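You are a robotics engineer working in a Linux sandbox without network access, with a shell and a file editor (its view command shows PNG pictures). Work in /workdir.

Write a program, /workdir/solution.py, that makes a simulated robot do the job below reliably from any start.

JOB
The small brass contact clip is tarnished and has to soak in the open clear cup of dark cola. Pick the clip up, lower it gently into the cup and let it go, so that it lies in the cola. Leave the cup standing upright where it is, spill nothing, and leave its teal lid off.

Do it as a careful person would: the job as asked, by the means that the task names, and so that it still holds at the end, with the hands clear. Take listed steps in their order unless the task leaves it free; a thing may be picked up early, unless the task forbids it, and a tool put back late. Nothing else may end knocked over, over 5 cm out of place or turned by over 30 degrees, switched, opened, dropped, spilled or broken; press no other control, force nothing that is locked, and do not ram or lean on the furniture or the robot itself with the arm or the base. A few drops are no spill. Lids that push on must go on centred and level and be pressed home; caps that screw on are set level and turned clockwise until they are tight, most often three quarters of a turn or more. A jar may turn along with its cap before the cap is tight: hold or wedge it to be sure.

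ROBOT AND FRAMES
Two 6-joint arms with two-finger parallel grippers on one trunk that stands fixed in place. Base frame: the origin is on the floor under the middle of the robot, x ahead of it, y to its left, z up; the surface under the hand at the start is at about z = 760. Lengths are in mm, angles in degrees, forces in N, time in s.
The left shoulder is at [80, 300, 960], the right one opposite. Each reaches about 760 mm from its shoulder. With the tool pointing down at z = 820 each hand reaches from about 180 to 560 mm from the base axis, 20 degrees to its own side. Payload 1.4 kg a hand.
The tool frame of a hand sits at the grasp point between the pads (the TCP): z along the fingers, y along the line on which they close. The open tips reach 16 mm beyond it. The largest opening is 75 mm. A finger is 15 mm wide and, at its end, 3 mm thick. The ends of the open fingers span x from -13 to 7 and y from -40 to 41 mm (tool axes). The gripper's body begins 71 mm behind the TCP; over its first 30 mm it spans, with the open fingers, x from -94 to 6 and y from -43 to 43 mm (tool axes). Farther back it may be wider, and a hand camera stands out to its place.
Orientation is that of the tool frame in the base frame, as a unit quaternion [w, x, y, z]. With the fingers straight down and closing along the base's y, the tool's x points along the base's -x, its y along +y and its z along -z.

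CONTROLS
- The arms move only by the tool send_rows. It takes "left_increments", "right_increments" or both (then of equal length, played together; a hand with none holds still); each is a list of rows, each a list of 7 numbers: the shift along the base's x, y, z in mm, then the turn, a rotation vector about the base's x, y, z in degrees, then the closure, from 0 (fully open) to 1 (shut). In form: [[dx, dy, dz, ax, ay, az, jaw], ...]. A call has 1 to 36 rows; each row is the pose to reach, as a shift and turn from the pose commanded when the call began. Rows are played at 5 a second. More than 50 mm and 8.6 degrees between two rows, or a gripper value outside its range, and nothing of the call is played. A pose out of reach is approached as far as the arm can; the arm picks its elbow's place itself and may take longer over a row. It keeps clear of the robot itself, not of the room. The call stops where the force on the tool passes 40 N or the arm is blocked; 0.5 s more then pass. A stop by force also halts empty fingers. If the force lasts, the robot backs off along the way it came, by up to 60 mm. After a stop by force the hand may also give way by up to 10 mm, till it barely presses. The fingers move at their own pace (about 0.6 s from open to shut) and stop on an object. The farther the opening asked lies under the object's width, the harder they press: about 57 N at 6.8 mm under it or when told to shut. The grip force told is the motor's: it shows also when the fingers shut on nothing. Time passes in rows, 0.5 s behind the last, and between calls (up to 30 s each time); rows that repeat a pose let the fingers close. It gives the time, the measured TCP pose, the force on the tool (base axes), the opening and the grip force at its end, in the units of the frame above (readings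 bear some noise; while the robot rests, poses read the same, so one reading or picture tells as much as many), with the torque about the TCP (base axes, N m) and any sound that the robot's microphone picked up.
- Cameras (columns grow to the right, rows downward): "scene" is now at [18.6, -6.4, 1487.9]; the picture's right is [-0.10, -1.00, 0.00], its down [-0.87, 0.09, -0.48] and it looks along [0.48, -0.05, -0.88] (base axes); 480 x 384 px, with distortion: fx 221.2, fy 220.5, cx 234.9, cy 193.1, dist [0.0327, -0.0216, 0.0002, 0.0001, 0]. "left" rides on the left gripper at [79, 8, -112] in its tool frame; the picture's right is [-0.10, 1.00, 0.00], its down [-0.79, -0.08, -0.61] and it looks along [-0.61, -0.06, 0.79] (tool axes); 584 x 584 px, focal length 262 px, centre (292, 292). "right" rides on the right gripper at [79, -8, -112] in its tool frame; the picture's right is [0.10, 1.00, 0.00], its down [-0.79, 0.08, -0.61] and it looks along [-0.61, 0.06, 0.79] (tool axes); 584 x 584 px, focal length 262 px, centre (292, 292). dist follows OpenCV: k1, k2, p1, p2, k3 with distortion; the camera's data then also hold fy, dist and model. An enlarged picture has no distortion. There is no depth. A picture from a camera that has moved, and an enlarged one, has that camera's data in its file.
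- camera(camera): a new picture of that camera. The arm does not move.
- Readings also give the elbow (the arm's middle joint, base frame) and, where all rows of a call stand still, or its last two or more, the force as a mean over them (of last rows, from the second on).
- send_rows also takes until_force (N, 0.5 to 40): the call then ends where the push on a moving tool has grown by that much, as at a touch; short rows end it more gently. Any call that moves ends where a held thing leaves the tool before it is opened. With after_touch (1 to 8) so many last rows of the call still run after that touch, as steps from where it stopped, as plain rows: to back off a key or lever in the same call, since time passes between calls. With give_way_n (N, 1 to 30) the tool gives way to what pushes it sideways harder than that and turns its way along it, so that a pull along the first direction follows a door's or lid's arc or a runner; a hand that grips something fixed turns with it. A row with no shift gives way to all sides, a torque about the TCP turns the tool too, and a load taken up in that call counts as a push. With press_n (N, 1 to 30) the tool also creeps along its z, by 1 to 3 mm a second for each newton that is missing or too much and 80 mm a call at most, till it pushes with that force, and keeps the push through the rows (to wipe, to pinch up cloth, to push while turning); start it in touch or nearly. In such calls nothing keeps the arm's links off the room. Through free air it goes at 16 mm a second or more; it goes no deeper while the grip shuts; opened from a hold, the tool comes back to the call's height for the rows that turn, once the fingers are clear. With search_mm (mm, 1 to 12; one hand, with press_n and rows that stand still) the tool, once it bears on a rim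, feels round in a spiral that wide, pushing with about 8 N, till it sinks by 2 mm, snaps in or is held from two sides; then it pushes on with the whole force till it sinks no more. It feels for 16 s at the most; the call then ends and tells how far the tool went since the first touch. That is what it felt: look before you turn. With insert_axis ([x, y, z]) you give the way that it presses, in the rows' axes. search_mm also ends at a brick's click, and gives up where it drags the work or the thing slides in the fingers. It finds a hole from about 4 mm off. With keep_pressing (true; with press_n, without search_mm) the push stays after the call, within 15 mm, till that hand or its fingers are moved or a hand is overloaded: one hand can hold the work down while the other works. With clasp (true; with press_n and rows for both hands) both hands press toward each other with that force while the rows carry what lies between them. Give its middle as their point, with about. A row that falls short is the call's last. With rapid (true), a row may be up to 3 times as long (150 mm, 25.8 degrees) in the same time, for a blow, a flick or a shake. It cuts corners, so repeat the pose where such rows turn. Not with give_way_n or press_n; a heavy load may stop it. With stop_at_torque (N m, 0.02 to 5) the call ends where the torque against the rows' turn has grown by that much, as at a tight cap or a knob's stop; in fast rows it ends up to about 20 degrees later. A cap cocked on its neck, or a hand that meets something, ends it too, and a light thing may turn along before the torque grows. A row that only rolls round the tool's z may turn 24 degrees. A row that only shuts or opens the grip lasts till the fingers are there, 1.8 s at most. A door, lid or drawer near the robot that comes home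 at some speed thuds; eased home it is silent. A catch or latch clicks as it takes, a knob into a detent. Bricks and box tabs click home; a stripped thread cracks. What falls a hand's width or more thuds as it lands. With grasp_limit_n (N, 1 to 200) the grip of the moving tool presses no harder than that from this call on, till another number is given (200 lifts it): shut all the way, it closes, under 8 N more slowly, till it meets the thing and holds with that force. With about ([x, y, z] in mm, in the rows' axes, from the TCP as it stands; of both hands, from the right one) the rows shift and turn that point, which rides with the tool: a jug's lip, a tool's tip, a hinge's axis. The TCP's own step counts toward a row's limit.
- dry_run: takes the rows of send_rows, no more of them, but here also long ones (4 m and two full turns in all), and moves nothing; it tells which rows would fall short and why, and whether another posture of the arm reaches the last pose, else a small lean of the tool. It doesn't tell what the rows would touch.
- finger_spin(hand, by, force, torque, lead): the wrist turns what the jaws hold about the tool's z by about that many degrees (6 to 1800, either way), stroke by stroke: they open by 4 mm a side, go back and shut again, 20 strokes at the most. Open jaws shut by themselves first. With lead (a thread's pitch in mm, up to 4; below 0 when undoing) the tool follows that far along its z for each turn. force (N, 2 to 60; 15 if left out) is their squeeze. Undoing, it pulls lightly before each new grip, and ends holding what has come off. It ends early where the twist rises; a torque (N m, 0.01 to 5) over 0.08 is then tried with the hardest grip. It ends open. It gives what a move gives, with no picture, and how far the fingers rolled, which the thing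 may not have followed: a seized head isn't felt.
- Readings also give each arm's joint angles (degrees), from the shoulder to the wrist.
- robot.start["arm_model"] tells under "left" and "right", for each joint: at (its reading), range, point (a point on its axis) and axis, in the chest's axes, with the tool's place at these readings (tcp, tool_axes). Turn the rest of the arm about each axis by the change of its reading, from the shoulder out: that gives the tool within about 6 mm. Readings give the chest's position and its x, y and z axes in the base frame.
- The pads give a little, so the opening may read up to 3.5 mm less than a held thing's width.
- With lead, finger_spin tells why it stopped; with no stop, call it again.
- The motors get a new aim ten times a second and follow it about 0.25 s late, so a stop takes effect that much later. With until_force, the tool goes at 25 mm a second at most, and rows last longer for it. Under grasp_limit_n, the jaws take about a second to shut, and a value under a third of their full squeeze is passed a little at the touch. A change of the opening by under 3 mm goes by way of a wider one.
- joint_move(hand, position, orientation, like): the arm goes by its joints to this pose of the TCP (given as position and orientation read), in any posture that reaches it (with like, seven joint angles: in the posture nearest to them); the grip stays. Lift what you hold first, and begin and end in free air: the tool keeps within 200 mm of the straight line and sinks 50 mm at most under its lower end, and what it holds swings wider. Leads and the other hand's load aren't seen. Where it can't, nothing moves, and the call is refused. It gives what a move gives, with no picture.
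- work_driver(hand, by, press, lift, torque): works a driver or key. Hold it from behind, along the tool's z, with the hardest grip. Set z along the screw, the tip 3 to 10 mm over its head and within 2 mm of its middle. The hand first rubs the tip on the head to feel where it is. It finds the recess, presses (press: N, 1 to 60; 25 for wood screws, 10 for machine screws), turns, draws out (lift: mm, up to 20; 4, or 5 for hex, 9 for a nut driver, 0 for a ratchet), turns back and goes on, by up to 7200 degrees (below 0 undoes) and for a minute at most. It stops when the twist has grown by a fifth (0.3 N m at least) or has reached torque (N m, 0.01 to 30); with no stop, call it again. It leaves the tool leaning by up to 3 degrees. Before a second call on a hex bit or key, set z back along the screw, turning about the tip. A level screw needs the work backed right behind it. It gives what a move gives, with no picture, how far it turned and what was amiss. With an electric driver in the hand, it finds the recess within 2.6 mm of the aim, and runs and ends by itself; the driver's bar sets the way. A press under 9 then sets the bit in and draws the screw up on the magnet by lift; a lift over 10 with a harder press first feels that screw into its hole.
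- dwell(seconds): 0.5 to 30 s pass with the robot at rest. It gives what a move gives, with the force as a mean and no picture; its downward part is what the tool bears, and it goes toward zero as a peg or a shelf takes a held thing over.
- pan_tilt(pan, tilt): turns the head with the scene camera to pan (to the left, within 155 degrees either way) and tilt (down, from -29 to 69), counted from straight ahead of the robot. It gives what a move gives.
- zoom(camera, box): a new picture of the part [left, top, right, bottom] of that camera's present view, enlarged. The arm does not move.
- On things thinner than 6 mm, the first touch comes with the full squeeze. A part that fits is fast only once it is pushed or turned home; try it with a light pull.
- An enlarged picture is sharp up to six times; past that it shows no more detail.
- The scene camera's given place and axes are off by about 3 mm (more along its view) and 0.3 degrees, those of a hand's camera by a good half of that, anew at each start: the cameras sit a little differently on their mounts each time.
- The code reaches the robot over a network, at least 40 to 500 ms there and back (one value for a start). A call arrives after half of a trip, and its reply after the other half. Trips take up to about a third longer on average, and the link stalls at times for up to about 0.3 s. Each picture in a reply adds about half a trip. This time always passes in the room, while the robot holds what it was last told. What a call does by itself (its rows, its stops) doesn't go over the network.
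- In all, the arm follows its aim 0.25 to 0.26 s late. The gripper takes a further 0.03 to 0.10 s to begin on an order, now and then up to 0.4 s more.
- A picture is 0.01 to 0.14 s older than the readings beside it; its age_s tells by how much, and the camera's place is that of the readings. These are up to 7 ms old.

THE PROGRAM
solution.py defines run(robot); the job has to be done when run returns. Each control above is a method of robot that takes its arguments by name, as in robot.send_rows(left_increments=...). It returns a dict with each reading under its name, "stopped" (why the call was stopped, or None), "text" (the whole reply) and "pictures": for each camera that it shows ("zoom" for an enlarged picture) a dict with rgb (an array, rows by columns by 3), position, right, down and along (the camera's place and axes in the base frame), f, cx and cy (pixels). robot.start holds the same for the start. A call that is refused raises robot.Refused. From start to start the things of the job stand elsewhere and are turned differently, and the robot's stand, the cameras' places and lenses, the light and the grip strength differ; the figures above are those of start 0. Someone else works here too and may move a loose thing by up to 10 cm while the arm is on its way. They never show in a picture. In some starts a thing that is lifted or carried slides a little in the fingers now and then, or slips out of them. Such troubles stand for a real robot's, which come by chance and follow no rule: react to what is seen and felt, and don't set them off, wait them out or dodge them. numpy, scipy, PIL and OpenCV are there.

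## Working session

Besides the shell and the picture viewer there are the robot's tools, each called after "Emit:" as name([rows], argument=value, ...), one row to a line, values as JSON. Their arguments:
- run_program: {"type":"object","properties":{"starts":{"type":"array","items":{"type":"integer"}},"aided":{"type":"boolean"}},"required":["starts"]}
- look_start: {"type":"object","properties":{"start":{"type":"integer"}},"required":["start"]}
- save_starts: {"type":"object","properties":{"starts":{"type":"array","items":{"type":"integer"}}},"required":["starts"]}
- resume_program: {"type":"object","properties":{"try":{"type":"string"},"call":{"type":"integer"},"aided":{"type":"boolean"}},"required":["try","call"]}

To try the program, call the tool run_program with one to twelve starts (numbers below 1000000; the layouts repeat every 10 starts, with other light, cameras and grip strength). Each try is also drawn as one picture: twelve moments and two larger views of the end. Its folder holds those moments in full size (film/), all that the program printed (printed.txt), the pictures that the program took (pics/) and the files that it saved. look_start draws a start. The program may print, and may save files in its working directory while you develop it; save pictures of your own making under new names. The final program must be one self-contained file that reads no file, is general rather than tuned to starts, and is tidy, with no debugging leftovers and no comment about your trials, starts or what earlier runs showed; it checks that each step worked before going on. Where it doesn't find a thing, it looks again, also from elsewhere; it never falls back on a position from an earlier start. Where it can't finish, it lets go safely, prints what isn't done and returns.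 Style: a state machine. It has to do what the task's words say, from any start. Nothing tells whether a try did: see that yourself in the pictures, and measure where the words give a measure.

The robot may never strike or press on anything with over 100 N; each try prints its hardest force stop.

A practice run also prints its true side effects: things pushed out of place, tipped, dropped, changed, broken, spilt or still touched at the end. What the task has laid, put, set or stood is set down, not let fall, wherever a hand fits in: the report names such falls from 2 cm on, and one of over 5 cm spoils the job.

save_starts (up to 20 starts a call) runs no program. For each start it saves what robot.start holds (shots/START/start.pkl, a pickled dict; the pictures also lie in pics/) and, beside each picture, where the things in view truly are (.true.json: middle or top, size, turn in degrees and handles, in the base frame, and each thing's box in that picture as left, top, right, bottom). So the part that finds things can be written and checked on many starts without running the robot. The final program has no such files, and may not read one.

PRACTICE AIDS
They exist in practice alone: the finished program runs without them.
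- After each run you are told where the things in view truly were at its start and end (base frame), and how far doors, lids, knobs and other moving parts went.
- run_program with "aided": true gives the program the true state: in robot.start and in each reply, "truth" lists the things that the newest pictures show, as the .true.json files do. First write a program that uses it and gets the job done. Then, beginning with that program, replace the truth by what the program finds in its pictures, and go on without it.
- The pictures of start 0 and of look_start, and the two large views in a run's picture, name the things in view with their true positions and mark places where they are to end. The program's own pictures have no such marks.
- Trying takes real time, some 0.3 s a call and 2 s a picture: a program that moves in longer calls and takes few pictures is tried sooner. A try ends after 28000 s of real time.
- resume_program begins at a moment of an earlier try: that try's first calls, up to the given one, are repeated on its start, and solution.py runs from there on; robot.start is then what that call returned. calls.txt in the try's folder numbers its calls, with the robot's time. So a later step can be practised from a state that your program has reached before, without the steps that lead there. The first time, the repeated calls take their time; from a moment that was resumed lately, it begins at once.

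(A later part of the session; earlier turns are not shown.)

View /workdir/dev/m1.png

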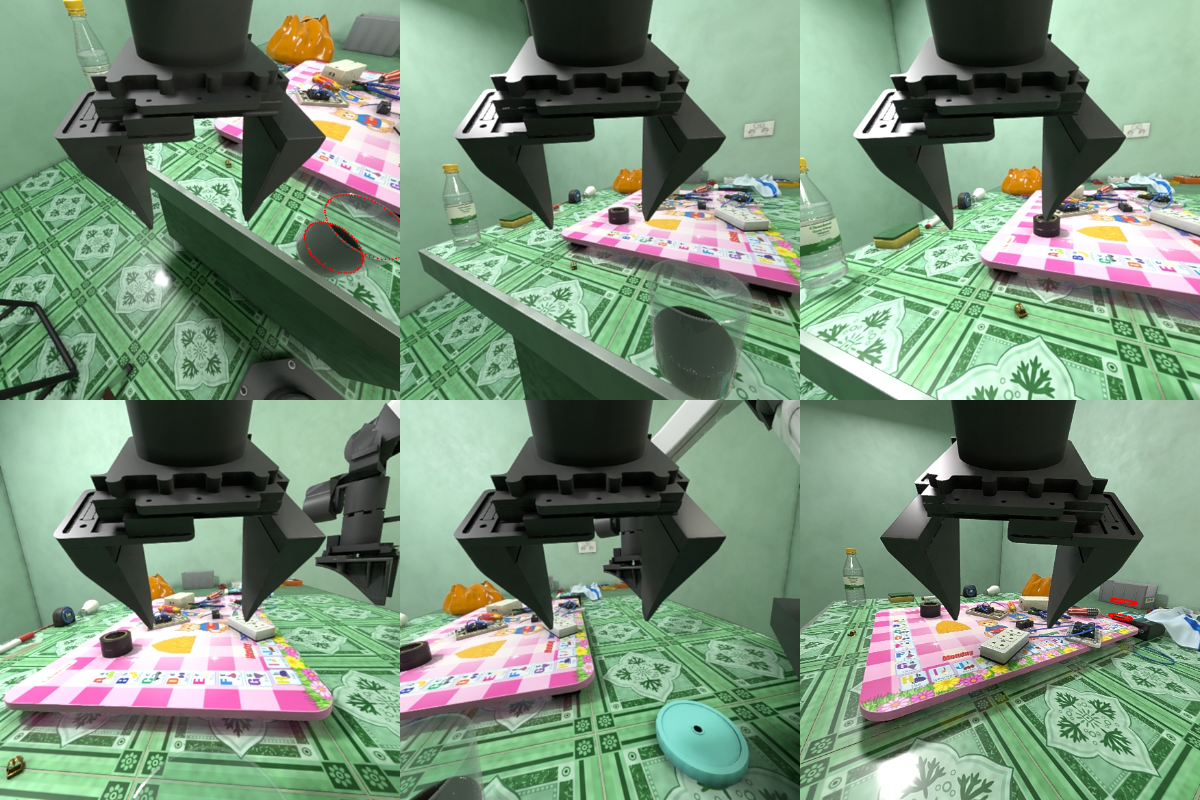

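```bash
cd /workdir; cat dev/build.sh; wc -l src/*; cat src/d_job.py
```

```text
#!/bin/bash
cd /workdir
if [ "$1" = final ]; then cat src/[a-d]_*.py | grep -v '#DBG' > solution.py; else cat src/[a-d]_*.py src/z_debug.py > solution.py; fi
python3 -c "import ast;ast.parse(open('solution.py').read())" && wc -l solution.py
  293 src/a_base.py
  187 src/b_things.py
  189 src/c_arm.py
  548 src/d_job.py
   44 src/z_debug.py
 1261 total


# ------------------------------------------------------------------------------------- the job

TRAVEL_Z = RIM_Z + 35
FAST, SLOW = 110.0, 35.0
GRIP_FORCE = 20.0
GRASP_OPENING = 28.0
DIP_TILT, DIP_OFFSET, DIP_DEPTH = 20.0, 4.5, 44.0


def cheapest(options, hardship):
    """The least sum of an option's cost and its hardship, and that option; (inf, None) if none will do."""
    best = np.inf, None
    for cost, option in sorted(options):
        if cost >= best[0]:
            break
        cost += hardship(option)
        if cost < best[0]:
            best = cost, option
    return best


class Trouble(Exception):
    """A step went wrong; the job goes on at the given state."""

    def __init__(self, reason, state):
        super().__init__(reason)
        self.state = state


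class Job:
    """The state machine. Each state does one step, checks it and returns the next state."""

    MOST_VISITS = 12

    def __init__(self, robot):
        self.robot = robot
        self.arms = [Arm(robot, side) for side in ("left", "right")]
        self.map = TableMap()
        self.scene = self.board = self.cup = self.clip = None
        self.last_seen = self.grasp = self.held_width = None
        self.located = False
        self.visits = Counter()

    def run(self, state):
        while state:
            self.visits[state] += 1
            try:
                if self.visits[state] > self.MOST_VISITS:
                    raise Trouble(f"The step '{state.__name__}' keeps failing", self.give_up)
                state = state()
            except Trouble as trouble:
                state = trouble.state
                print(f"{trouble}; next: {state.__name__}.")

    # ---- seeing

    @property
    def both_found(self):
        return self.clip is not None and self.cup is not None

    def enlarge(self, camera, view, point, times):
        box = view.box(view.project(point), times)
        close = View(self.robot.zoom(camera=camera, box=box)["pictures"]["zoom"])
        close.pose = view.pose * view.stated.inverse() * close.stated
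        return close

    def scene_tiles(self):
        """Enlarged pictures of the head camera that together show the table within reach."""
        self.scene = View(self.robot.camera(camera="scene")["pictures"]["scene"])
        return [self.enlarge("scene", self.scene, [470, y, TABLE_Z], 3) for y in (260, 0, -260)]

    def spot_cup(self, tiles):
        """Looks for the cup in the head camera's tiles, and again closely. Tells whether it is seen."""
        cup = next((cup for cup in (find_cup(tile, self.board) for tile in tiles) if cup is not None), None)
        if cup is not None:
            close = self.enlarge("scene", self.scene, [*cup, COLA_Z], 5)
            self.map.add(close)
            closer = find_cup(close, self.board, cup)
            self.cup = cup if closer is None else closer
        return cup is not None

    def spot_clip(self, tiles):
        """Looks for the clip in the head camera's tiles, and again closely. Tells whether it is seen."""
        self.clip = None
        for clip in filter(None, (find_clip(tile, self.board) for tile in tiles)):
            close = self.enlarge("scene", self.scene, clip.place, 5)
            self.map.add(close)
            self.clip = find_clip(close, self.board, clip.place)
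            if self.clip:
                return True
        return False

    def look(self):
        """A picture of the hand's camera, placed on the map where it matches; this corrects the arm's pose."""
        arm = self.arm
        for _ in range(3):
            view = View(self.robot.camera(camera=arm.side)["pictures"][arm.side])
            before, arm.read = arm.read, view.stated * arm.stated_mount.inverse()
            if distance(before.p, arm.read.p) < 1.0:
                break
            arm.take(self.robot.dwell(seconds=0.5))
        guess = arm.pose * arm.mount
        self.located = False
        for nod, wide in ((0, False), (0, True), (4, True), (-4, True)):
            pose = self.map.locate(view, Pose(guess.p, guess.R @ rot([nod, 0, 0])), wide)
            if pose and distance(pose.p, view.stated.p) < 35 and np.linalg.norm(pose.turn_to(view.stated)) < 12:
                arm.learn(pose * arm.mount.inverse())
                self.located = True
                break
        view.pose = arm.pose * arm.mount
        return view

    def behind_cup(self, eye):
        """Whether the cup, whose wall pales and hides, stands between a camera and the clip."""
        line = np.linspace(eye, self.clip.place, 40)
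        return ((np.linalg.norm(line[:, :2] - self.cup, axis=1) < RIM_INSIDE + 6) & (line[:, 2] < RIM_Z + 5)).any()

    def watch_clip(self, closely):
        """Looks at the clip with the hand's camera. Gives how far it lies from where it was thought to be."""
        view = self.look()
        if self.behind_cup(view.pose.p):
            return 0.0
        clip = find_clip(view, self.board, self.clip.place)
        if closely or clip is None or distance(clip.place, self.clip.place) > 5:
            place = (clip or self.clip).place
            clip = find_clip(self.enlarge(self.arm.side, view, place, 4), self.board, place) or clip
        if clip is None:
            raise Trouble("The clip is not where it was", self.search)
        # A flat view hardly tells how far off the clip lies, and in the shade its reflection makes it seem nearer.
        sight = clip.place - view.pose.p
        nearer = (self.clip.place - clip.place) @ level(sight)
        flat = -sight[2] < 0.4 * np.linalg.norm(sight)
        if abs(nearer) < 20 and (flat or (nearer > 0 and self.board and self.board.depth(clip.place) > 0)):
            clip.place = clip.place + nearer * level(sight)
        moved, self.clip = distance(clip.place, self.clip.place), clip
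        return moved

    def watch_cup(self, view):
        """Finds the cup in a hand picture. Gives how far it stands from where it was thought to be."""
        cup = find_cup(view, self.board, self.cup)
        if cup is None:
            return None
        moved, self.cup = distance(cup, self.cup), cup
        return moved

    def brass_in_fingers(self, view):
        """The area, in square mm, of brass between the fingertips; it may be paled by the cup's wall."""
        pads = self.arm.pose.outward(PADS)
        scale = view.scale_at(pads)
        red, blue = view.colours()
        pixels = np.argwhere((red - blue > 0.22) & (blue < -0.2))[:, ::-1]
        return (np.linalg.norm(pixels - view.project(pads), axis=1) < 12 * scale).sum() / scale ** 2

    # ---- planning and moving

    def clearance(self, pose, opening):
        """The least gap between the hand and the cup, the lap table or, but for the fingers, the table."""
        points, radii = hand_balls(pose, opening)
        blocks = []
        if self.cup is not None:
            wall = np.interp(points[:, 2] + radii, (TABLE_Z, RIM_Z), (COLA_FOOT + 2, RIM_INSIDE + 2))
            blocks.append((np.linalg.norm(points[:, :2] - self.cup, axis=1) - wall, 0, RIM_Z))
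        if self.board:
            beside = -self.board.depth(points)
            from_hinge = np.linalg.norm(points[:, None, :2] - self.board.hinges, axis=-1).min(1) - 40
            blocks += [(beside, BOARD_UNDER, BOARD_TOP), (beside + 85, BOARD_TOP, CLUTTER_TOP),
                       (np.maximum(from_hinge, beside + self.board.hinge_inset), 0, BOARD_TOP)]
        gap = (points[:, 2] - radii - TABLE_Z)[radii > 0].min()
        for beside, bottom, top in blocks:
            past = np.maximum(points[:, 2] - top, bottom - points[:, 2])
            inside = np.minimum(np.maximum(beside, past), 0)
            gap = min(gap, (np.hypot(np.maximum(beside, 0), np.maximum(past, 0)) + inside - radii).min())
        return gap

    def passable(self, way):
        """Whether the straight moves through these poses are in reach and no tighter than their ends."""
        opening = self.arm.width
        enough = min(18, self.clearance(way[0], opening) - 1, self.clearance(way[-1], opening) - 1)
        poses = [start.towards(end, share) for start, end in zip(way, way[1:]) for share in np.linspace(0, 1, 13)]
        return all(self.clearance(pose, opening) > enough and self.arm.reaches(pose) for pose in poses)

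    def grasp_pose(self, heading, tilt):
        """The pose with the pads at the clip's sides and the fingertips just over the table."""
        axes = attitude(heading, tilt)
        pose = Pose(self.clip.place - axes @ PADS, axes)
        return pose.shifted(UP * (TABLE_Z + 0.5 - pose.outward(finger_points(0))[:, 2].min()))

    def plan_grasp(self, arm):
        """The best heading and tilt for taking the clip, and its cost; the cost is infinite if none will do."""
        bearing = arm.bearing(self.clip.place)
        options = []
        for skew in (0, -10, 10, -20, 20, -32, 32, 45):
            for quarter in range(4):
                heading = bearing + (self.clip.yaw + 90 * quarter + skew - bearing + 180) % 360 - 180
                for tilt in range(0, 51, 5) if abs(heading - bearing) < 110 else ():
                    cost = ((skew / 16) ** 2 + 0.15 * self.clip.width(heading) + ((tilt - DIP_TILT) / 18) ** 2
                            + ((heading - bearing) / 70) ** 2)
                    options.append((cost, (heading, tilt)))

        def hardship(option):
            pose = self.grasp_pose(*option)
            gap = min(self.clearance(pose.shifted(height * UP), GRASP_OPENING) for height in (0, 30))
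            if gap < 2.5:
                return np.inf
            return ((max(16 - gap, 0) / 6) ** 2 + 2 * self.behind_cup((pose * arm.mount).p)
                    + max(arm.strain(pose), arm.strain(pose.shifted(55 * UP))))

        return cheapest(options, hardship)

    def rake_stroke(self, side, skew, slope, beyond):
        """The poses of a stroke that rakes the clip toward the lap table's edge, and where it leaves the clip.

        The open hand lies on its side, so that its lower finger reaches under the edge and past the
        clip. The finger's flat front pushes the clip square ahead and turns outward as it gains room.
        A stroke that cannot bring the clip right out is cut short, to leave room for the stroke back.
        """
        inward = self.board.inward(self.clip.place)
        place, poses, places = self.clip.place, [], [self.clip.place]
        while len(poses) < 9 and self.board.depth(places[-1]) > -30:
            heading = inward + side * (skew - 0.45 * (self.board.depth(place) + beyond))
            axes = attitude(heading, 90 - slope) @ rot([0, 0, 90 * side])
            corner = place - (8 if poses else 15) * axes[:, 0] + beyond * ahead(heading)
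            pose = Pose(corner - axes @ (FRONT, -side * FULL_OPENING / 2, TIP[2]), axes)
            pose = at_height(pose, FULL_OPENING, TABLE_Z)
            new = [pose] if poses else [pose.shifted(-max(self.board.depth(corner) + 15, 10) * ahead(heading)), pose]
            if any(self.clearance(pose, FULL_OPENING) < 0.5 or self.arm.strain(pose) > 6 for pose in new):
                break
            poses, places, place = poses + new, places + [place], place + 20 * axes[:, 0]
        return (poses, places[-1]) if self.board.depth(places[-1]) < -15 else (poses[:5], places[:5][-1])

    def plan_rake(self):
        """The stroke that brings the clip out farthest with the most room and reach to spare, or None."""
        if not self.board:
            return None
        options = []
        for side, skew, slope, beyond in product((-1, 1), (33, 29, 25, 20), (19, 24, 30, 36), (20, 14, 8, 4)):
            poses, pushed = self.rake_stroke(side, skew, slope, beyond)
            depth = self.board.depth(pushed)
            if depth < self.board.depth(self.clip.place) - 3:
                gap = min(5, *(self.clearance(pose, FULL_OPENING) for pose in poses))
                cost = max(depth, -30) + len(poses) - 3 * gap + 300 / beyond
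                options.append((cost, (poses, pushed)))
        return min(options, key=lambda option: option[0])[1] if options else None

    def peek_poses(self):
        """Low poses before the lap table's edge from which the hand's camera sees under it."""
        if self.board is None or self.last_seen is None:
            return []
        heading = self.board.inward(self.last_seen)
        front = self.last_seen - (self.board.depth(self.last_seen) + 40) * ahead(heading) + 45 * UP
        poses = [tip_at(front + aside * ahead(heading + 90), attitude(heading, 45)) for aside in (0, 70, -70)]
        return [pose for pose in poses if self.clearance(pose, self.arm.width) > 12 and self.arm.strain(pose) < 4]

    def dip_pose(self, arm, depth):
        """The pose with the fingers centred in the cup's mouth and their tips so deep under its rim."""
        heading = arm.bearing(self.cup) + 10
        point = np.array([*self.cup, RIM_Z - depth]) + DIP_OFFSET * ahead(heading)
        return tip_at(point, attitude(heading, DIP_TILT))

    def step(self, goal, speed, via=None):
        """One move; an empty grip, a stop or an end far from the goal ends the present state."""
        arm = self.arm
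        stopped = arm.move(goal, speed, via)
        if self.held_width and arm.width < 0.5 * self.held_width:
            self.held_width = None
            in_cup = arm.tip[2] < RIM_Z and distance(arm.tip[:2], self.cup) < RIM_INSIDE
            raise Trouble("The clip slipped out of the fingers", self.withdraw if in_cup else self.search)
        if stopped or distance(arm.pose.p, goal.p) > (18 if speed == SLOW else 30):
            raise Trouble(f"The arm stopped ({stopped or 'held back'})", self.carry if self.held_width else self.search)

    def raised(self, pose, more=0):
        """The pose lifted above everything, and drawn in where the arm is too short for that."""
        high = at_height(pose, self.arm.width, TRAVEL_Z + more)
        high = high if high.p[2] > pose.p[2] else pose
        inward = -ahead(self.arm.bearing(pose.p))
        return min((high.shifted(back * inward) for back in (0, 15, 30, 50)),
                   key=lambda near: self.arm.strain(near) + distance(near.p, high.p) / 20)

    def rise(self):
        """Lifts the hand above everything; fingers under the lap table's edge are drawn out first."""
        pose = self.arm.pose
        if self.board:
            fingers = pose.outward(finger_points(self.arm.width))
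            under = self.board.depth(fingers[fingers[:, 2] < BOARD_UNDER]).max(initial=-np.inf)
            if under > 0:
                pose = pose.shifted(-(under + 10) * ahead(self.board.inward(self.arm.tip)))
                self.step(pose, SLOW)
        high = self.raised(pose)
        if high.p[2] > pose.p[2] + 8:
            self.step(high, FAST)

    def travel(self, goal):
        """Goes to a pose: straight where the way is clear, else over the top or round by the arm's home."""
        if not self.passable([self.arm.pose, goal]):
            self.rise()
            start = self.arm.pose
            ways = [[start, self.raised(goal)]]
            ways += [[start, self.raised(by, 40), self.raised(goal, 40)] for by in (start, self.arm.home)]
            for pose in next(filter(self.passable, ways), ways[-1])[1:]:
                if pose.span(goal) > 8:
                    self.step(pose, FAST)
        self.step(goal, FAST)

    # ---- the states

    def survey(self):
        """Maps the table and finds the lap table, the cup and the clip with the head camera."""
        self.robot.pan_tilt(pan=0, tilt=57)
        self.robot.dwell(seconds=0.5)
        tiles = self.scene_tiles()
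        for tile in tiles:
            self.map.add(tile)
        self.board = find_board([self.scene] + tiles)
        self.spot_cup(tiles)
        self.spot_clip(tiles)
        return self.choose_arm if self.both_found else self.search

    def search(self):
        """Looks again, from where the hand is and then with the head camera."""
        self.rise()
        if self.clip:
            self.last_seen = self.clip.place
            self.clip = find_clip(self.look(), self.board, self.last_seen)
        if not self.both_found:
            self.travel(self.raised(self.arm.home))
            tiles = self.scene_tiles()
            self.spot_cup(tiles)
            self.spot_clip(tiles)
        return self.choose_arm if self.both_found else self.peek

    def peek(self):
        """Looks under the lap table's edge, near where the clip was last seen."""
        for pose in self.peek_poses():
            if self.clip:
                break
            self.travel(self.raised(pose))
            self.look()
            self.travel(pose)
            self.clip = find_clip(self.look(), self.board)
        return self.choose_arm if self.both_found else self.roam

    def roam(self):
        """Looks over the table with each hand's camera in turn."""
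        for arm in sorted(self.arms, key=lambda arm: arm is not self.arm):
            self.arm, outward = arm, np.sign(arm.home.p[1])
            for x, y, heading in ((420, 200, -10), (560, 260, -20), (470, 60, -35), (330, 0, -50)):
                self.travel(tip_at([x, outward * y, TRAVEL_Z + 30], attitude(outward * heading, 40)))
                view = self.look()
                self.clip = self.clip or find_clip(view, self.board)
                self.cup = find_cup(view, self.board) if self.cup is None else self.cup
                if self.both_found:
                    return self.choose_arm
            self.travel(self.raised(arm.home))
        raise Trouble(f"The {'cup' if self.clip else 'clip'} is not to be seen", self.give_up)

    def choose_arm(self):
        """Takes the arm that reaches both the clip and the cup best."""
        def cost(arm):
            return (self.plan_grasp(arm)[0] + arm.strain(self.dip_pose(arm, DIP_DEPTH))
                    + distance(arm.tip, self.clip.place) / 100)

        arm = min(self.arms, key=cost)
        if arm is not self.arm:
            self.travel(self.raised(self.arm.home))
            self.arm = arm
        return self.approach

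    def approach(self):
        """Brings the open hand high over the clip and looks at it from there."""
        _, self.grasp = self.plan_grasp(self.arm)
        if self.grasp is None:
            return self.rake
        self.arm.jaw = 1 - GRASP_OPENING / FULL_OPENING
        self.travel(self.raised(self.grasp_pose(*self.grasp)))
        moved = self.watch_clip(closely=True)
        if not self.located:
            raise Trouble("The hand's picture does not match the table", self.search)
        return self.approach if moved > 25 else self.close_in

    def rake(self):
        """Rakes a clip that lies under the lap table's edge out into the open."""
        stroke, planned = self.plan_rake(), self.clip.place
        if stroke is None:
            raise Trouble("The hand cannot reach the clip", self.give_up)
        (front, beside, *sweep), pushed = stroke
        self.rise()
        self.arm.open_to(FULL_OPENING)
        # The hand on its side sees little of the table, so it first looks with its fingers nodded down.
        nodded = Pose(front.p, rot(25 * level(np.cross(UP, front.R[:, 2]))) @ front.R)
        located = False
        for pose in (self.raised(nodded), front.shifted(48 * UP)):
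            self.travel(pose)
            self.look()
            located |= self.located
        self.step(front.shifted(3 * UP), SLOW)
        self.watch_clip(closely=False)
        if distance(self.clip.place, planned) > 6 or not (located or self.located):
            return self.approach
        shift = self.clip.place - planned
        for _ in range(3):
            self.step(beside.shifted(shift), SLOW)
            self.look()
            if distance(self.arm.pose.p, beside.p + shift) < 2.5:
                break
        for pose in sweep:
            self.step(pose.shifted(shift), SLOW)
            if (pose.p + shift - self.arm.pose.p) @ pose.R[:, 0] > 8:
                print("The raking finger is held back; it will keep farther from the hinge.")
                self.board.hinge_inset -= 4
                break
        pose = self.arm.pose
        self.step(pose.shifted(-10 * pose.R[:, 0] - 25 * level(pose.R[:, 2])), SLOW)
        self.clip.place = pushed + shift
        self.watch_clip(closely=True)
        self.rise()
        return self.approach

    def close_in(self):
        """Comes down to just over the clip, following it by eye."""
        _, self.grasp = self.plan_grasp(self.arm)
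        if self.grasp is None:
            return self.rake
        height = 55
        for _ in range(6):
            self.travel(self.grasp_pose(*self.grasp).shifted(height * UP))
            if self.watch_clip(closely=False) > 6:
                return self.close_in
            miss = (self.grasp_pose(*self.grasp).p - self.arm.pose.p)[:2]
            if height < 30 and self.located and np.linalg.norm(miss) < 3:
                return self.straddle
            height = 20
        return self.approach

    def straddle(self):
        """Sets the fingertips down on both sides of the clip, always from above; aims lower where they stay high."""
        lower_by = 0.5
        for _ in range(5):
            goal = self.grasp_pose(*self.grasp).shifted(-lower_by * UP)
            self.step(goal, SLOW, via=goal.shifted(12 * UP) if self.arm.pose.p[2] < goal.p[2] + 12 else None)
            if self.watch_clip(closely=False) > 6:
                self.step(self.arm.pose.shifted(25 * UP), SLOW)
                return self.close_in
            miss = self.grasp_pose(*self.grasp).outward(PADS) - self.arm.pose.outward(PADS)
            if (abs(miss @ rot([0, 0, self.grasp[0]])) < (2.5, 3.5, 1.8)).all():
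                break
            lower_by = np.clip(lower_by - miss[2], 0, 6)
        return self.grip

    def grip(self):
        """Closes the fingers and lifts a little; the opening and the picture must both show the clip."""
        arm = self.arm
        arm.open_to(0, grasp_limit_n=GRIP_FORCE)
        # A hold on the clip's narrow top alone will do only when fuller holds have failed.
        if (9 if self.visits[self.grip] < 3 else 3) < arm.width < 19:
            self.held_width = arm.width
            self.step(arm.pose.shifted(20 * UP), SLOW)
            view = self.look()
            if self.brass_in_fingers(view) > 6 or self.behind_cup(view.pose.p):
                return self.carry
            self.step(self.grasp_pose(*self.grasp), SLOW)
            self.held_width = None
        arm.open_to(GRASP_OPENING)
        self.step(arm.pose.shifted(25 * UP), SLOW)
        raise Trouble("The fingers have no good hold of the clip", self.search)

    def carry(self):
        """Brings the clip over the cup and looks at the cup; if it is gone, clears the head camera's view."""
        self.rise()
        self.travel(self.dip_pose(self.arm, RIM_Z - TRAVEL_Z))
        moved = self.watch_cup(self.look())
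        if moved is None:
            self.travel(self.raised(self.grasp_pose(*self.grasp)))
            self.spot_cup(self.scene_tiles())
            return self.carry
        return self.lower if moved < 25 and self.located else self.carry

    def lower(self):
        """Lowers the clip into the cup in steps, centring the fingers anew at each."""
        arm = self.arm
        depths = [-12, 14, 34, DIP_DEPTH]
        for _ in range(12):
            self.step(self.dip_pose(arm, depths[0]), SLOW)
            view = self.look()
            # Deeper in, the fingers hide too much of the cup.
            if depths[0] < 20:
                moved = self.watch_cup(view)
                if (moved is None and depths[0] < 0) or (moved or 0) > 6:
                    raise Trouble("The cup is not where it was", self.carry)
            miss = self.dip_pose(arm, depths[0]).outward(TIP) - arm.tip
            if len(depths) == 1:
                if miss[2] > -2.5:
                    return self.release
            elif np.linalg.norm(miss[:2]) < np.interp(depths[0], [14, 34], [5, 2]):
                depths.pop(0)
        return self.release if RIM_Z - arm.tip[2] > DIP_DEPTH - 4 else self.carry

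    def release(self):
        """Opens the fingers just enough, and wider while the clip still shows between them."""
        width, self.held_width = self.held_width, None
        for more in (4.5, 9, 13):
            self.arm.open_to(width + more)
            if self.brass_in_fingers(self.look()) < 6:
                break
        return self.withdraw

    def withdraw(self):
        """Draws the fingers out of the cup and takes the hand away."""
        self.step(self.dip_pose(self.arm, 25), SLOW)
        self.step(self.dip_pose(self.arm, RIM_Z - TRAVEL_Z), 2 * SLOW)
        self.travel(self.raised(self.arm.home))
        return self.check

    def check(self):
        """The cup must stand where it stood, and the clip must lie nowhere on the table."""
        before, tiles = self.cup, self.scene_tiles()
        standing = self.spot_cup(tiles) and distance(self.cup, before) < 10
        if self.spot_clip(tiles) and distance(self.clip.place[:2], self.cup) > COLA_FOOT:
            raise Trouble("The clip lies on the table", self.choose_arm)
        if standing:
            print("Done: the clip was let go in the cola and the cup stands where it stood.")
        else:
            print("The clip was let go in the cup, but the cup is not seen where it stood.")
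        return None

    def give_up(self):
        """Sets a held clip down where it was taken, takes the hand away and tells what is left undone."""
        print("Not done: the clip has not been lowered into the cola.")
        try:
            if self.held_width:
                self.rise()
                self.travel(self.grasp_pose(*self.grasp).shifted(20 * UP))
                self.look()
                self.step(self.grasp_pose(*self.grasp), SLOW)
                self.held_width = None
                self.arm.open_to(GRASP_OPENING)
            self.rise()
            self.travel(self.raised(self.arm.home))
        except Trouble as trouble:
            print(f"{trouble}; the hand stays where it is.")
        return None


def run(robot):
    job = Job(robot)
    job.run(job.survey)
```

```bash
cd /workdir; cat src/b_things.py; cat dev/setup_search.py
```

```text
# ------------------------------------------------------------------------------- the lap table

BOARD_UNDER, BOARD_TOP, CLUTTER_TOP = TABLE_Z + 25, TABLE_Z + 36, TABLE_Z + 70


class Board:
    """The pink lap table, whose top overhangs the table: its outline and the hinges under its corners."""

    def __init__(self, outline):
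        self.outline = outline
        corners = cv2.boxPoints(cv2.minAreaRect(outline))
        sides = [np.roll(corners, way, axis=0) - corners for way in (-1, 1)]
        self.hinges = corners + sum(48 * side / np.linalg.norm(side, axis=1, keepdims=True) for side in sides)
        self.hinge_inset = 15.0

    def depth(self, points):
        """How far points lie in from its edge; below zero outside."""
        return enclosed(self.outline, np.asarray(points)[..., :2])

    def inward(self, point):
        """The heading that leads in from the edge nearest to a point."""
        ring = circle((0, 0), 25, 0)
        return np.degrees(np.arctan2(*(self.depth(point + ring) @ ring)[1::-1]))

    def hides(self, view, pixel):
        """Whether a pixel shows the lap table or what lies on it."""
        return any(view.pose.p[2] > z and self.depth(view.on_plane(pixel, z)) > -2 for z in (BOARD_TOP, CLUTTER_TOP))


def find_board(views):
    """The lap table, or None. Later views overrule earlier ones."""
    corner, shape, step = np.array([100.0, -900.0]), (700, 900), 2.0
    masks = []
    for view in views:
        red, blue = view.colours()
        masks.append(((red > 0.12) & (blue > 0.04) & (view.rgb[..., 0] > 70)).astype(np.float32))
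    outlines = []
    for z in (BOARD_UNDER, BOARD_TOP):
        pink = np.zeros(shape, np.uint8)
        for view, mask in zip(views, masks):
            pixels = view.project(level_grid(corner, shape, step, z))
            pink = np.where(view.holds(pixels), sample(mask, pixels) > 0.5, pink)
        cells = max(blobs(cv2.morphologyEx(pink, cv2.MORPH_OPEN, np.ones((3, 3))) > 0, 30), key=len, default=[])
        if len(cells) < 500:
            return None
        outlines.append(hull_of(corner + step * cells[:, ::-1]))
    return Board(cv2.intersectConvexConvex(*outlines)[1][:, 0])


# ------------------------------------------------------------------------------------ the clip

CLIP_HULL = np.array([(side * x, y, z) for side in (-1, 1) for x, y, z in (
    (5.4, 7.1, 0), (5.4, 7.1, 4.3), (5.4, -7.2, 0), (4.9, -7.2, 6), (4.9, 1.5, 6),
    (1.9, -5.8, 11.1), (1.9, 0.2, 11.1))])
CLIP_Z = TABLE_Z + 5


def brass_patches(view):
    """The pixels of each yellowish patch that has a core of true brass colour."""
    red, blue = view.colours()
    core = (red > 0.02) & (blue < -0.5)
    gap = round(4.5 * view.focal[0] / max(view.pose.p[2] - TABLE_Z, 110))
    patches = blobs((red - blue > 0.4) & (red > -0.17) & (blue < -0.3), gap)
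    return [pixels for pixels in patches if core[tuple(pixels[:, ::-1].astype(int).T)].mean() > 0.15]


class Clip:
    """The clip on the table: its middle, the heading of its faces and its corners about the middle."""

    def __init__(self, view, pixels):
        fan = circle((0, 0), 1.0, 0, 24)[:, :2]
        seen = (pixels @ fan.T).max(0)
        place = view.on_plane((pixels.min(0) + pixels.max(0)) / 2, CLIP_Z)
        rests = [(self._laid(tumble, yaw), yaw, handicap) for yaw in range(0, 360, 4) for tumble, handicap in (
            ((0, 0, 0), 0.0), ((0, 90, 0), 0.15), ((0, -90, 0), 0.15), ((90, 0, 0), 0.15), ((180, 0, 0), 0.15))]
        shapes = np.array([rest[0] for rest in rests])
        gaps = seen - (view.project(shapes + place) @ fan.T).max(1)
        shifts = gaps @ fan / 12
        gaps -= shifts @ fan.T
        misfit = (gaps.std(1) + 0.5 * abs(gaps.mean(1))) / view.scale_at(place)
        best = np.argmin(misfit + [rest[2] for rest in rests])
        self.corners, self.yaw, _ = rests[best]
        self.misfit = misfit[best]
        self.place = view.on_plane(view.project(place) + shifts[best], CLIP_Z)

    @staticmethod
    def _laid(tumble, yaw):
        corners = CLIP_HULL @ rot(tumble).T
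        middle = (corners.min(0) + corners.max(0)) / 2
        return (corners - [*middle[:2], corners[:, 2].min() + CLIP_Z - TABLE_Z]) @ rot([0, 0, yaw]).T

    def width(self, heading):
        """Its width between jaws that face this heading."""
        return np.ptp(self.corners @ ahead(heading + 90))


def find_clip(view, board, near=None):
    """The brass thing of the clip's size that lies on the green table, or None."""
    green = (view.colours()[0] < -0.05).astype(np.float32)
    found = []
    for pixels in brass_patches(view):
        middle = (pixels.min(0) + pixels.max(0)) / 2
        place = view.on_plane(middle, CLIP_Z)
        scale = view.scale_at(place)
        size = np.ptp(pixels, axis=0).max() / scale
        if not (7 < size < 28 and len(pixels) > 25 * scale ** 2 and np.hypot(*place[:2]) < 950):
            continue
        if near is not None and distance(place, near) > 200:
            continue
        if (board and board.hides(view, middle)) or not view.holds(pixels, 1).all():
            continue
        in_shade = board and board.depth(place) > -15
        if not in_shade and sample(green, view.project(circle(place, 24, TABLE_Z))[None]).mean() < 0.25:
            continue
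        clip = Clip(view, pixels)
        if clip.misfit < 2.5:
            found.append((clip.misfit + (0 if near is None else distance(place, near) / 100), clip))
    return min(found, key=lambda entry: entry[0])[1] if found else None


# ------------------------------------------------------------------------------------- the cup

RIM_Z, RIM_INSIDE = TABLE_Z + 88, 39.0
COLA_Z, COLA_TOP, COLA_FOOT = TABLE_Z + 30.5, 35.0, 32.5


def fit_cup(view, centre, reach):
    """Fits the cola's outline and the cup's near rim. Gives the cup's axis and the fit's quality."""
    scale = view.scale_at([*centre, COLA_Z])
    rings = (COLA_FOOT, TABLE_Z + 2), (COLA_TOP, COLA_Z), (RIM_INSIDE, RIM_Z)
    foot, top, rim = (view.project(circle(centre, *ring)) for ring in rings)
    hull = hull_of(np.vstack([foot, top]))
    if view.holds(hull).mean() < 0.7:
        return centre, 0.0
    probes = hull.min(0) + np.ptp(hull, axis=0) * np.mgrid[0:1:22j, 0:1:22j].reshape(2, -1).T
    probes = probes[enclosed(hull, probes) > 3 * scale]
    bright = view.rgb.max(2)
    shades, in_rim = sample(bright, probes[None])[0], enclosed(rim, probes) / scale
    if (in_rim < -3).sum() < 10:
        return centre, 0.0
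    wall = max(np.median(shades[in_rim < -3]), 10)
    bare = (in_rim > 2).sum() > 8
    black = min(np.percentile(shades[in_rim > 2], 25), 0.7 * wall) if bare else 0.4 * wall
    outside = ramp(bright, 1.05 * wall, 1.5 * wall)
    walled = ramp(bright, 0.9 * black + 0.1 * wall, 0.1 * black + 0.9 * wall)
    keeps = ((enclosed(hull, foot) < 0.3) & (enclosed(rim, foot) < 0) & (np.arange(len(foot)) % 2 == 0),
             enclosed(hull, top) < 0.3, enclosed(top, rim) > 3 * scale)

    def outline(x):
        parts = []
        for image, ring, keep in zip((outside, outside, walled), rings, keeps):
            pixels = view.project(circle(x, *ring))
            if keep.any():
                parts.append((image, pixels[keep], normals_of(pixels, pixels.mean(0))[keep]))
        return parts

    return fit_outline(view, outline, centre, [max(2.0, r * scale) for r in (reach, 3.0, 2.0, 1.6)], 0.01)


def find_cup(view, board, near=None):
    """The axis of the upright cup with the cola, or None. It tries near and the darkest round patches."""
    corner, shape, step = TableMap.CORNER, (280, 430), 3.0
    grid = level_grid(corner, shape, step, COLA_Z)
    pixels = view.project(grid)
    light = np.log(sample(view.rgb.max(2), pixels) + 25.0).astype(np.float32)
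    radius = step * np.hypot(*np.mgrid[-15:16, -15:16])
    disc, ring = radius < COLA_TOP - 2, (radius > COLA_TOP + 2) & (radius < COLA_TOP + 10)
    score = cv2.filter2D(light, -1, ring / ring.sum() - disc / disc.sum())
    score *= view.holds(pixels, 5)
    if near is not None:
        score *= np.linalg.norm(grid[..., :2] - near, axis=-1) < 160
    tops = np.argwhere((score == cv2.dilate(score, np.ones((15, 15)))) & (score > 0.2))
    tops = grid[tuple(tops[np.argsort(-score[tuple(tops.T)])].T)]
    tops = [top[:2] for top in tops if not (board and board.hides(view, view.project(top)))][:5]
    for guess in ([] if near is None else [near]) + tops:
        for _ in range(5):
            centre, quality = fit_cup(view, guess, 8.0)
            if distance(centre, guess) < 0.7 or quality < 0.1:
                break
            guess = centre
        find_cup.dbg.append((guess, centre, quality))  #DBG
        if quality > 0.58:
            return centre
    return None
find_cup.dbg = []  #DBG

# staging
def setup(J):
    J.survey()
    mode = min({'nocup': (398,121), 'none': (421,69), 'miss': (386,98)}.items(), key=lambda k: distance(k[1], J.cup))[0]; print('MODE', mode)
    if mode == 'nocup':
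        real = J.spot_cup; J.cup = None
        J.spot_cup = lambda t: J.cup is not None and real(t)
        return J.search
    if mode == 'none':
        globals()['find_clip'] = lambda *a, **k: None
        return J.search
    grip = J.grip; done = []
    def fake():
        if not done:
            done.append(1); J.step(J.arm.pose.shifted(18 * UP), SLOW)
        return grip()
    fake.__name__ = 'grip'; J.grip = fake
    return J.choose_arm
```

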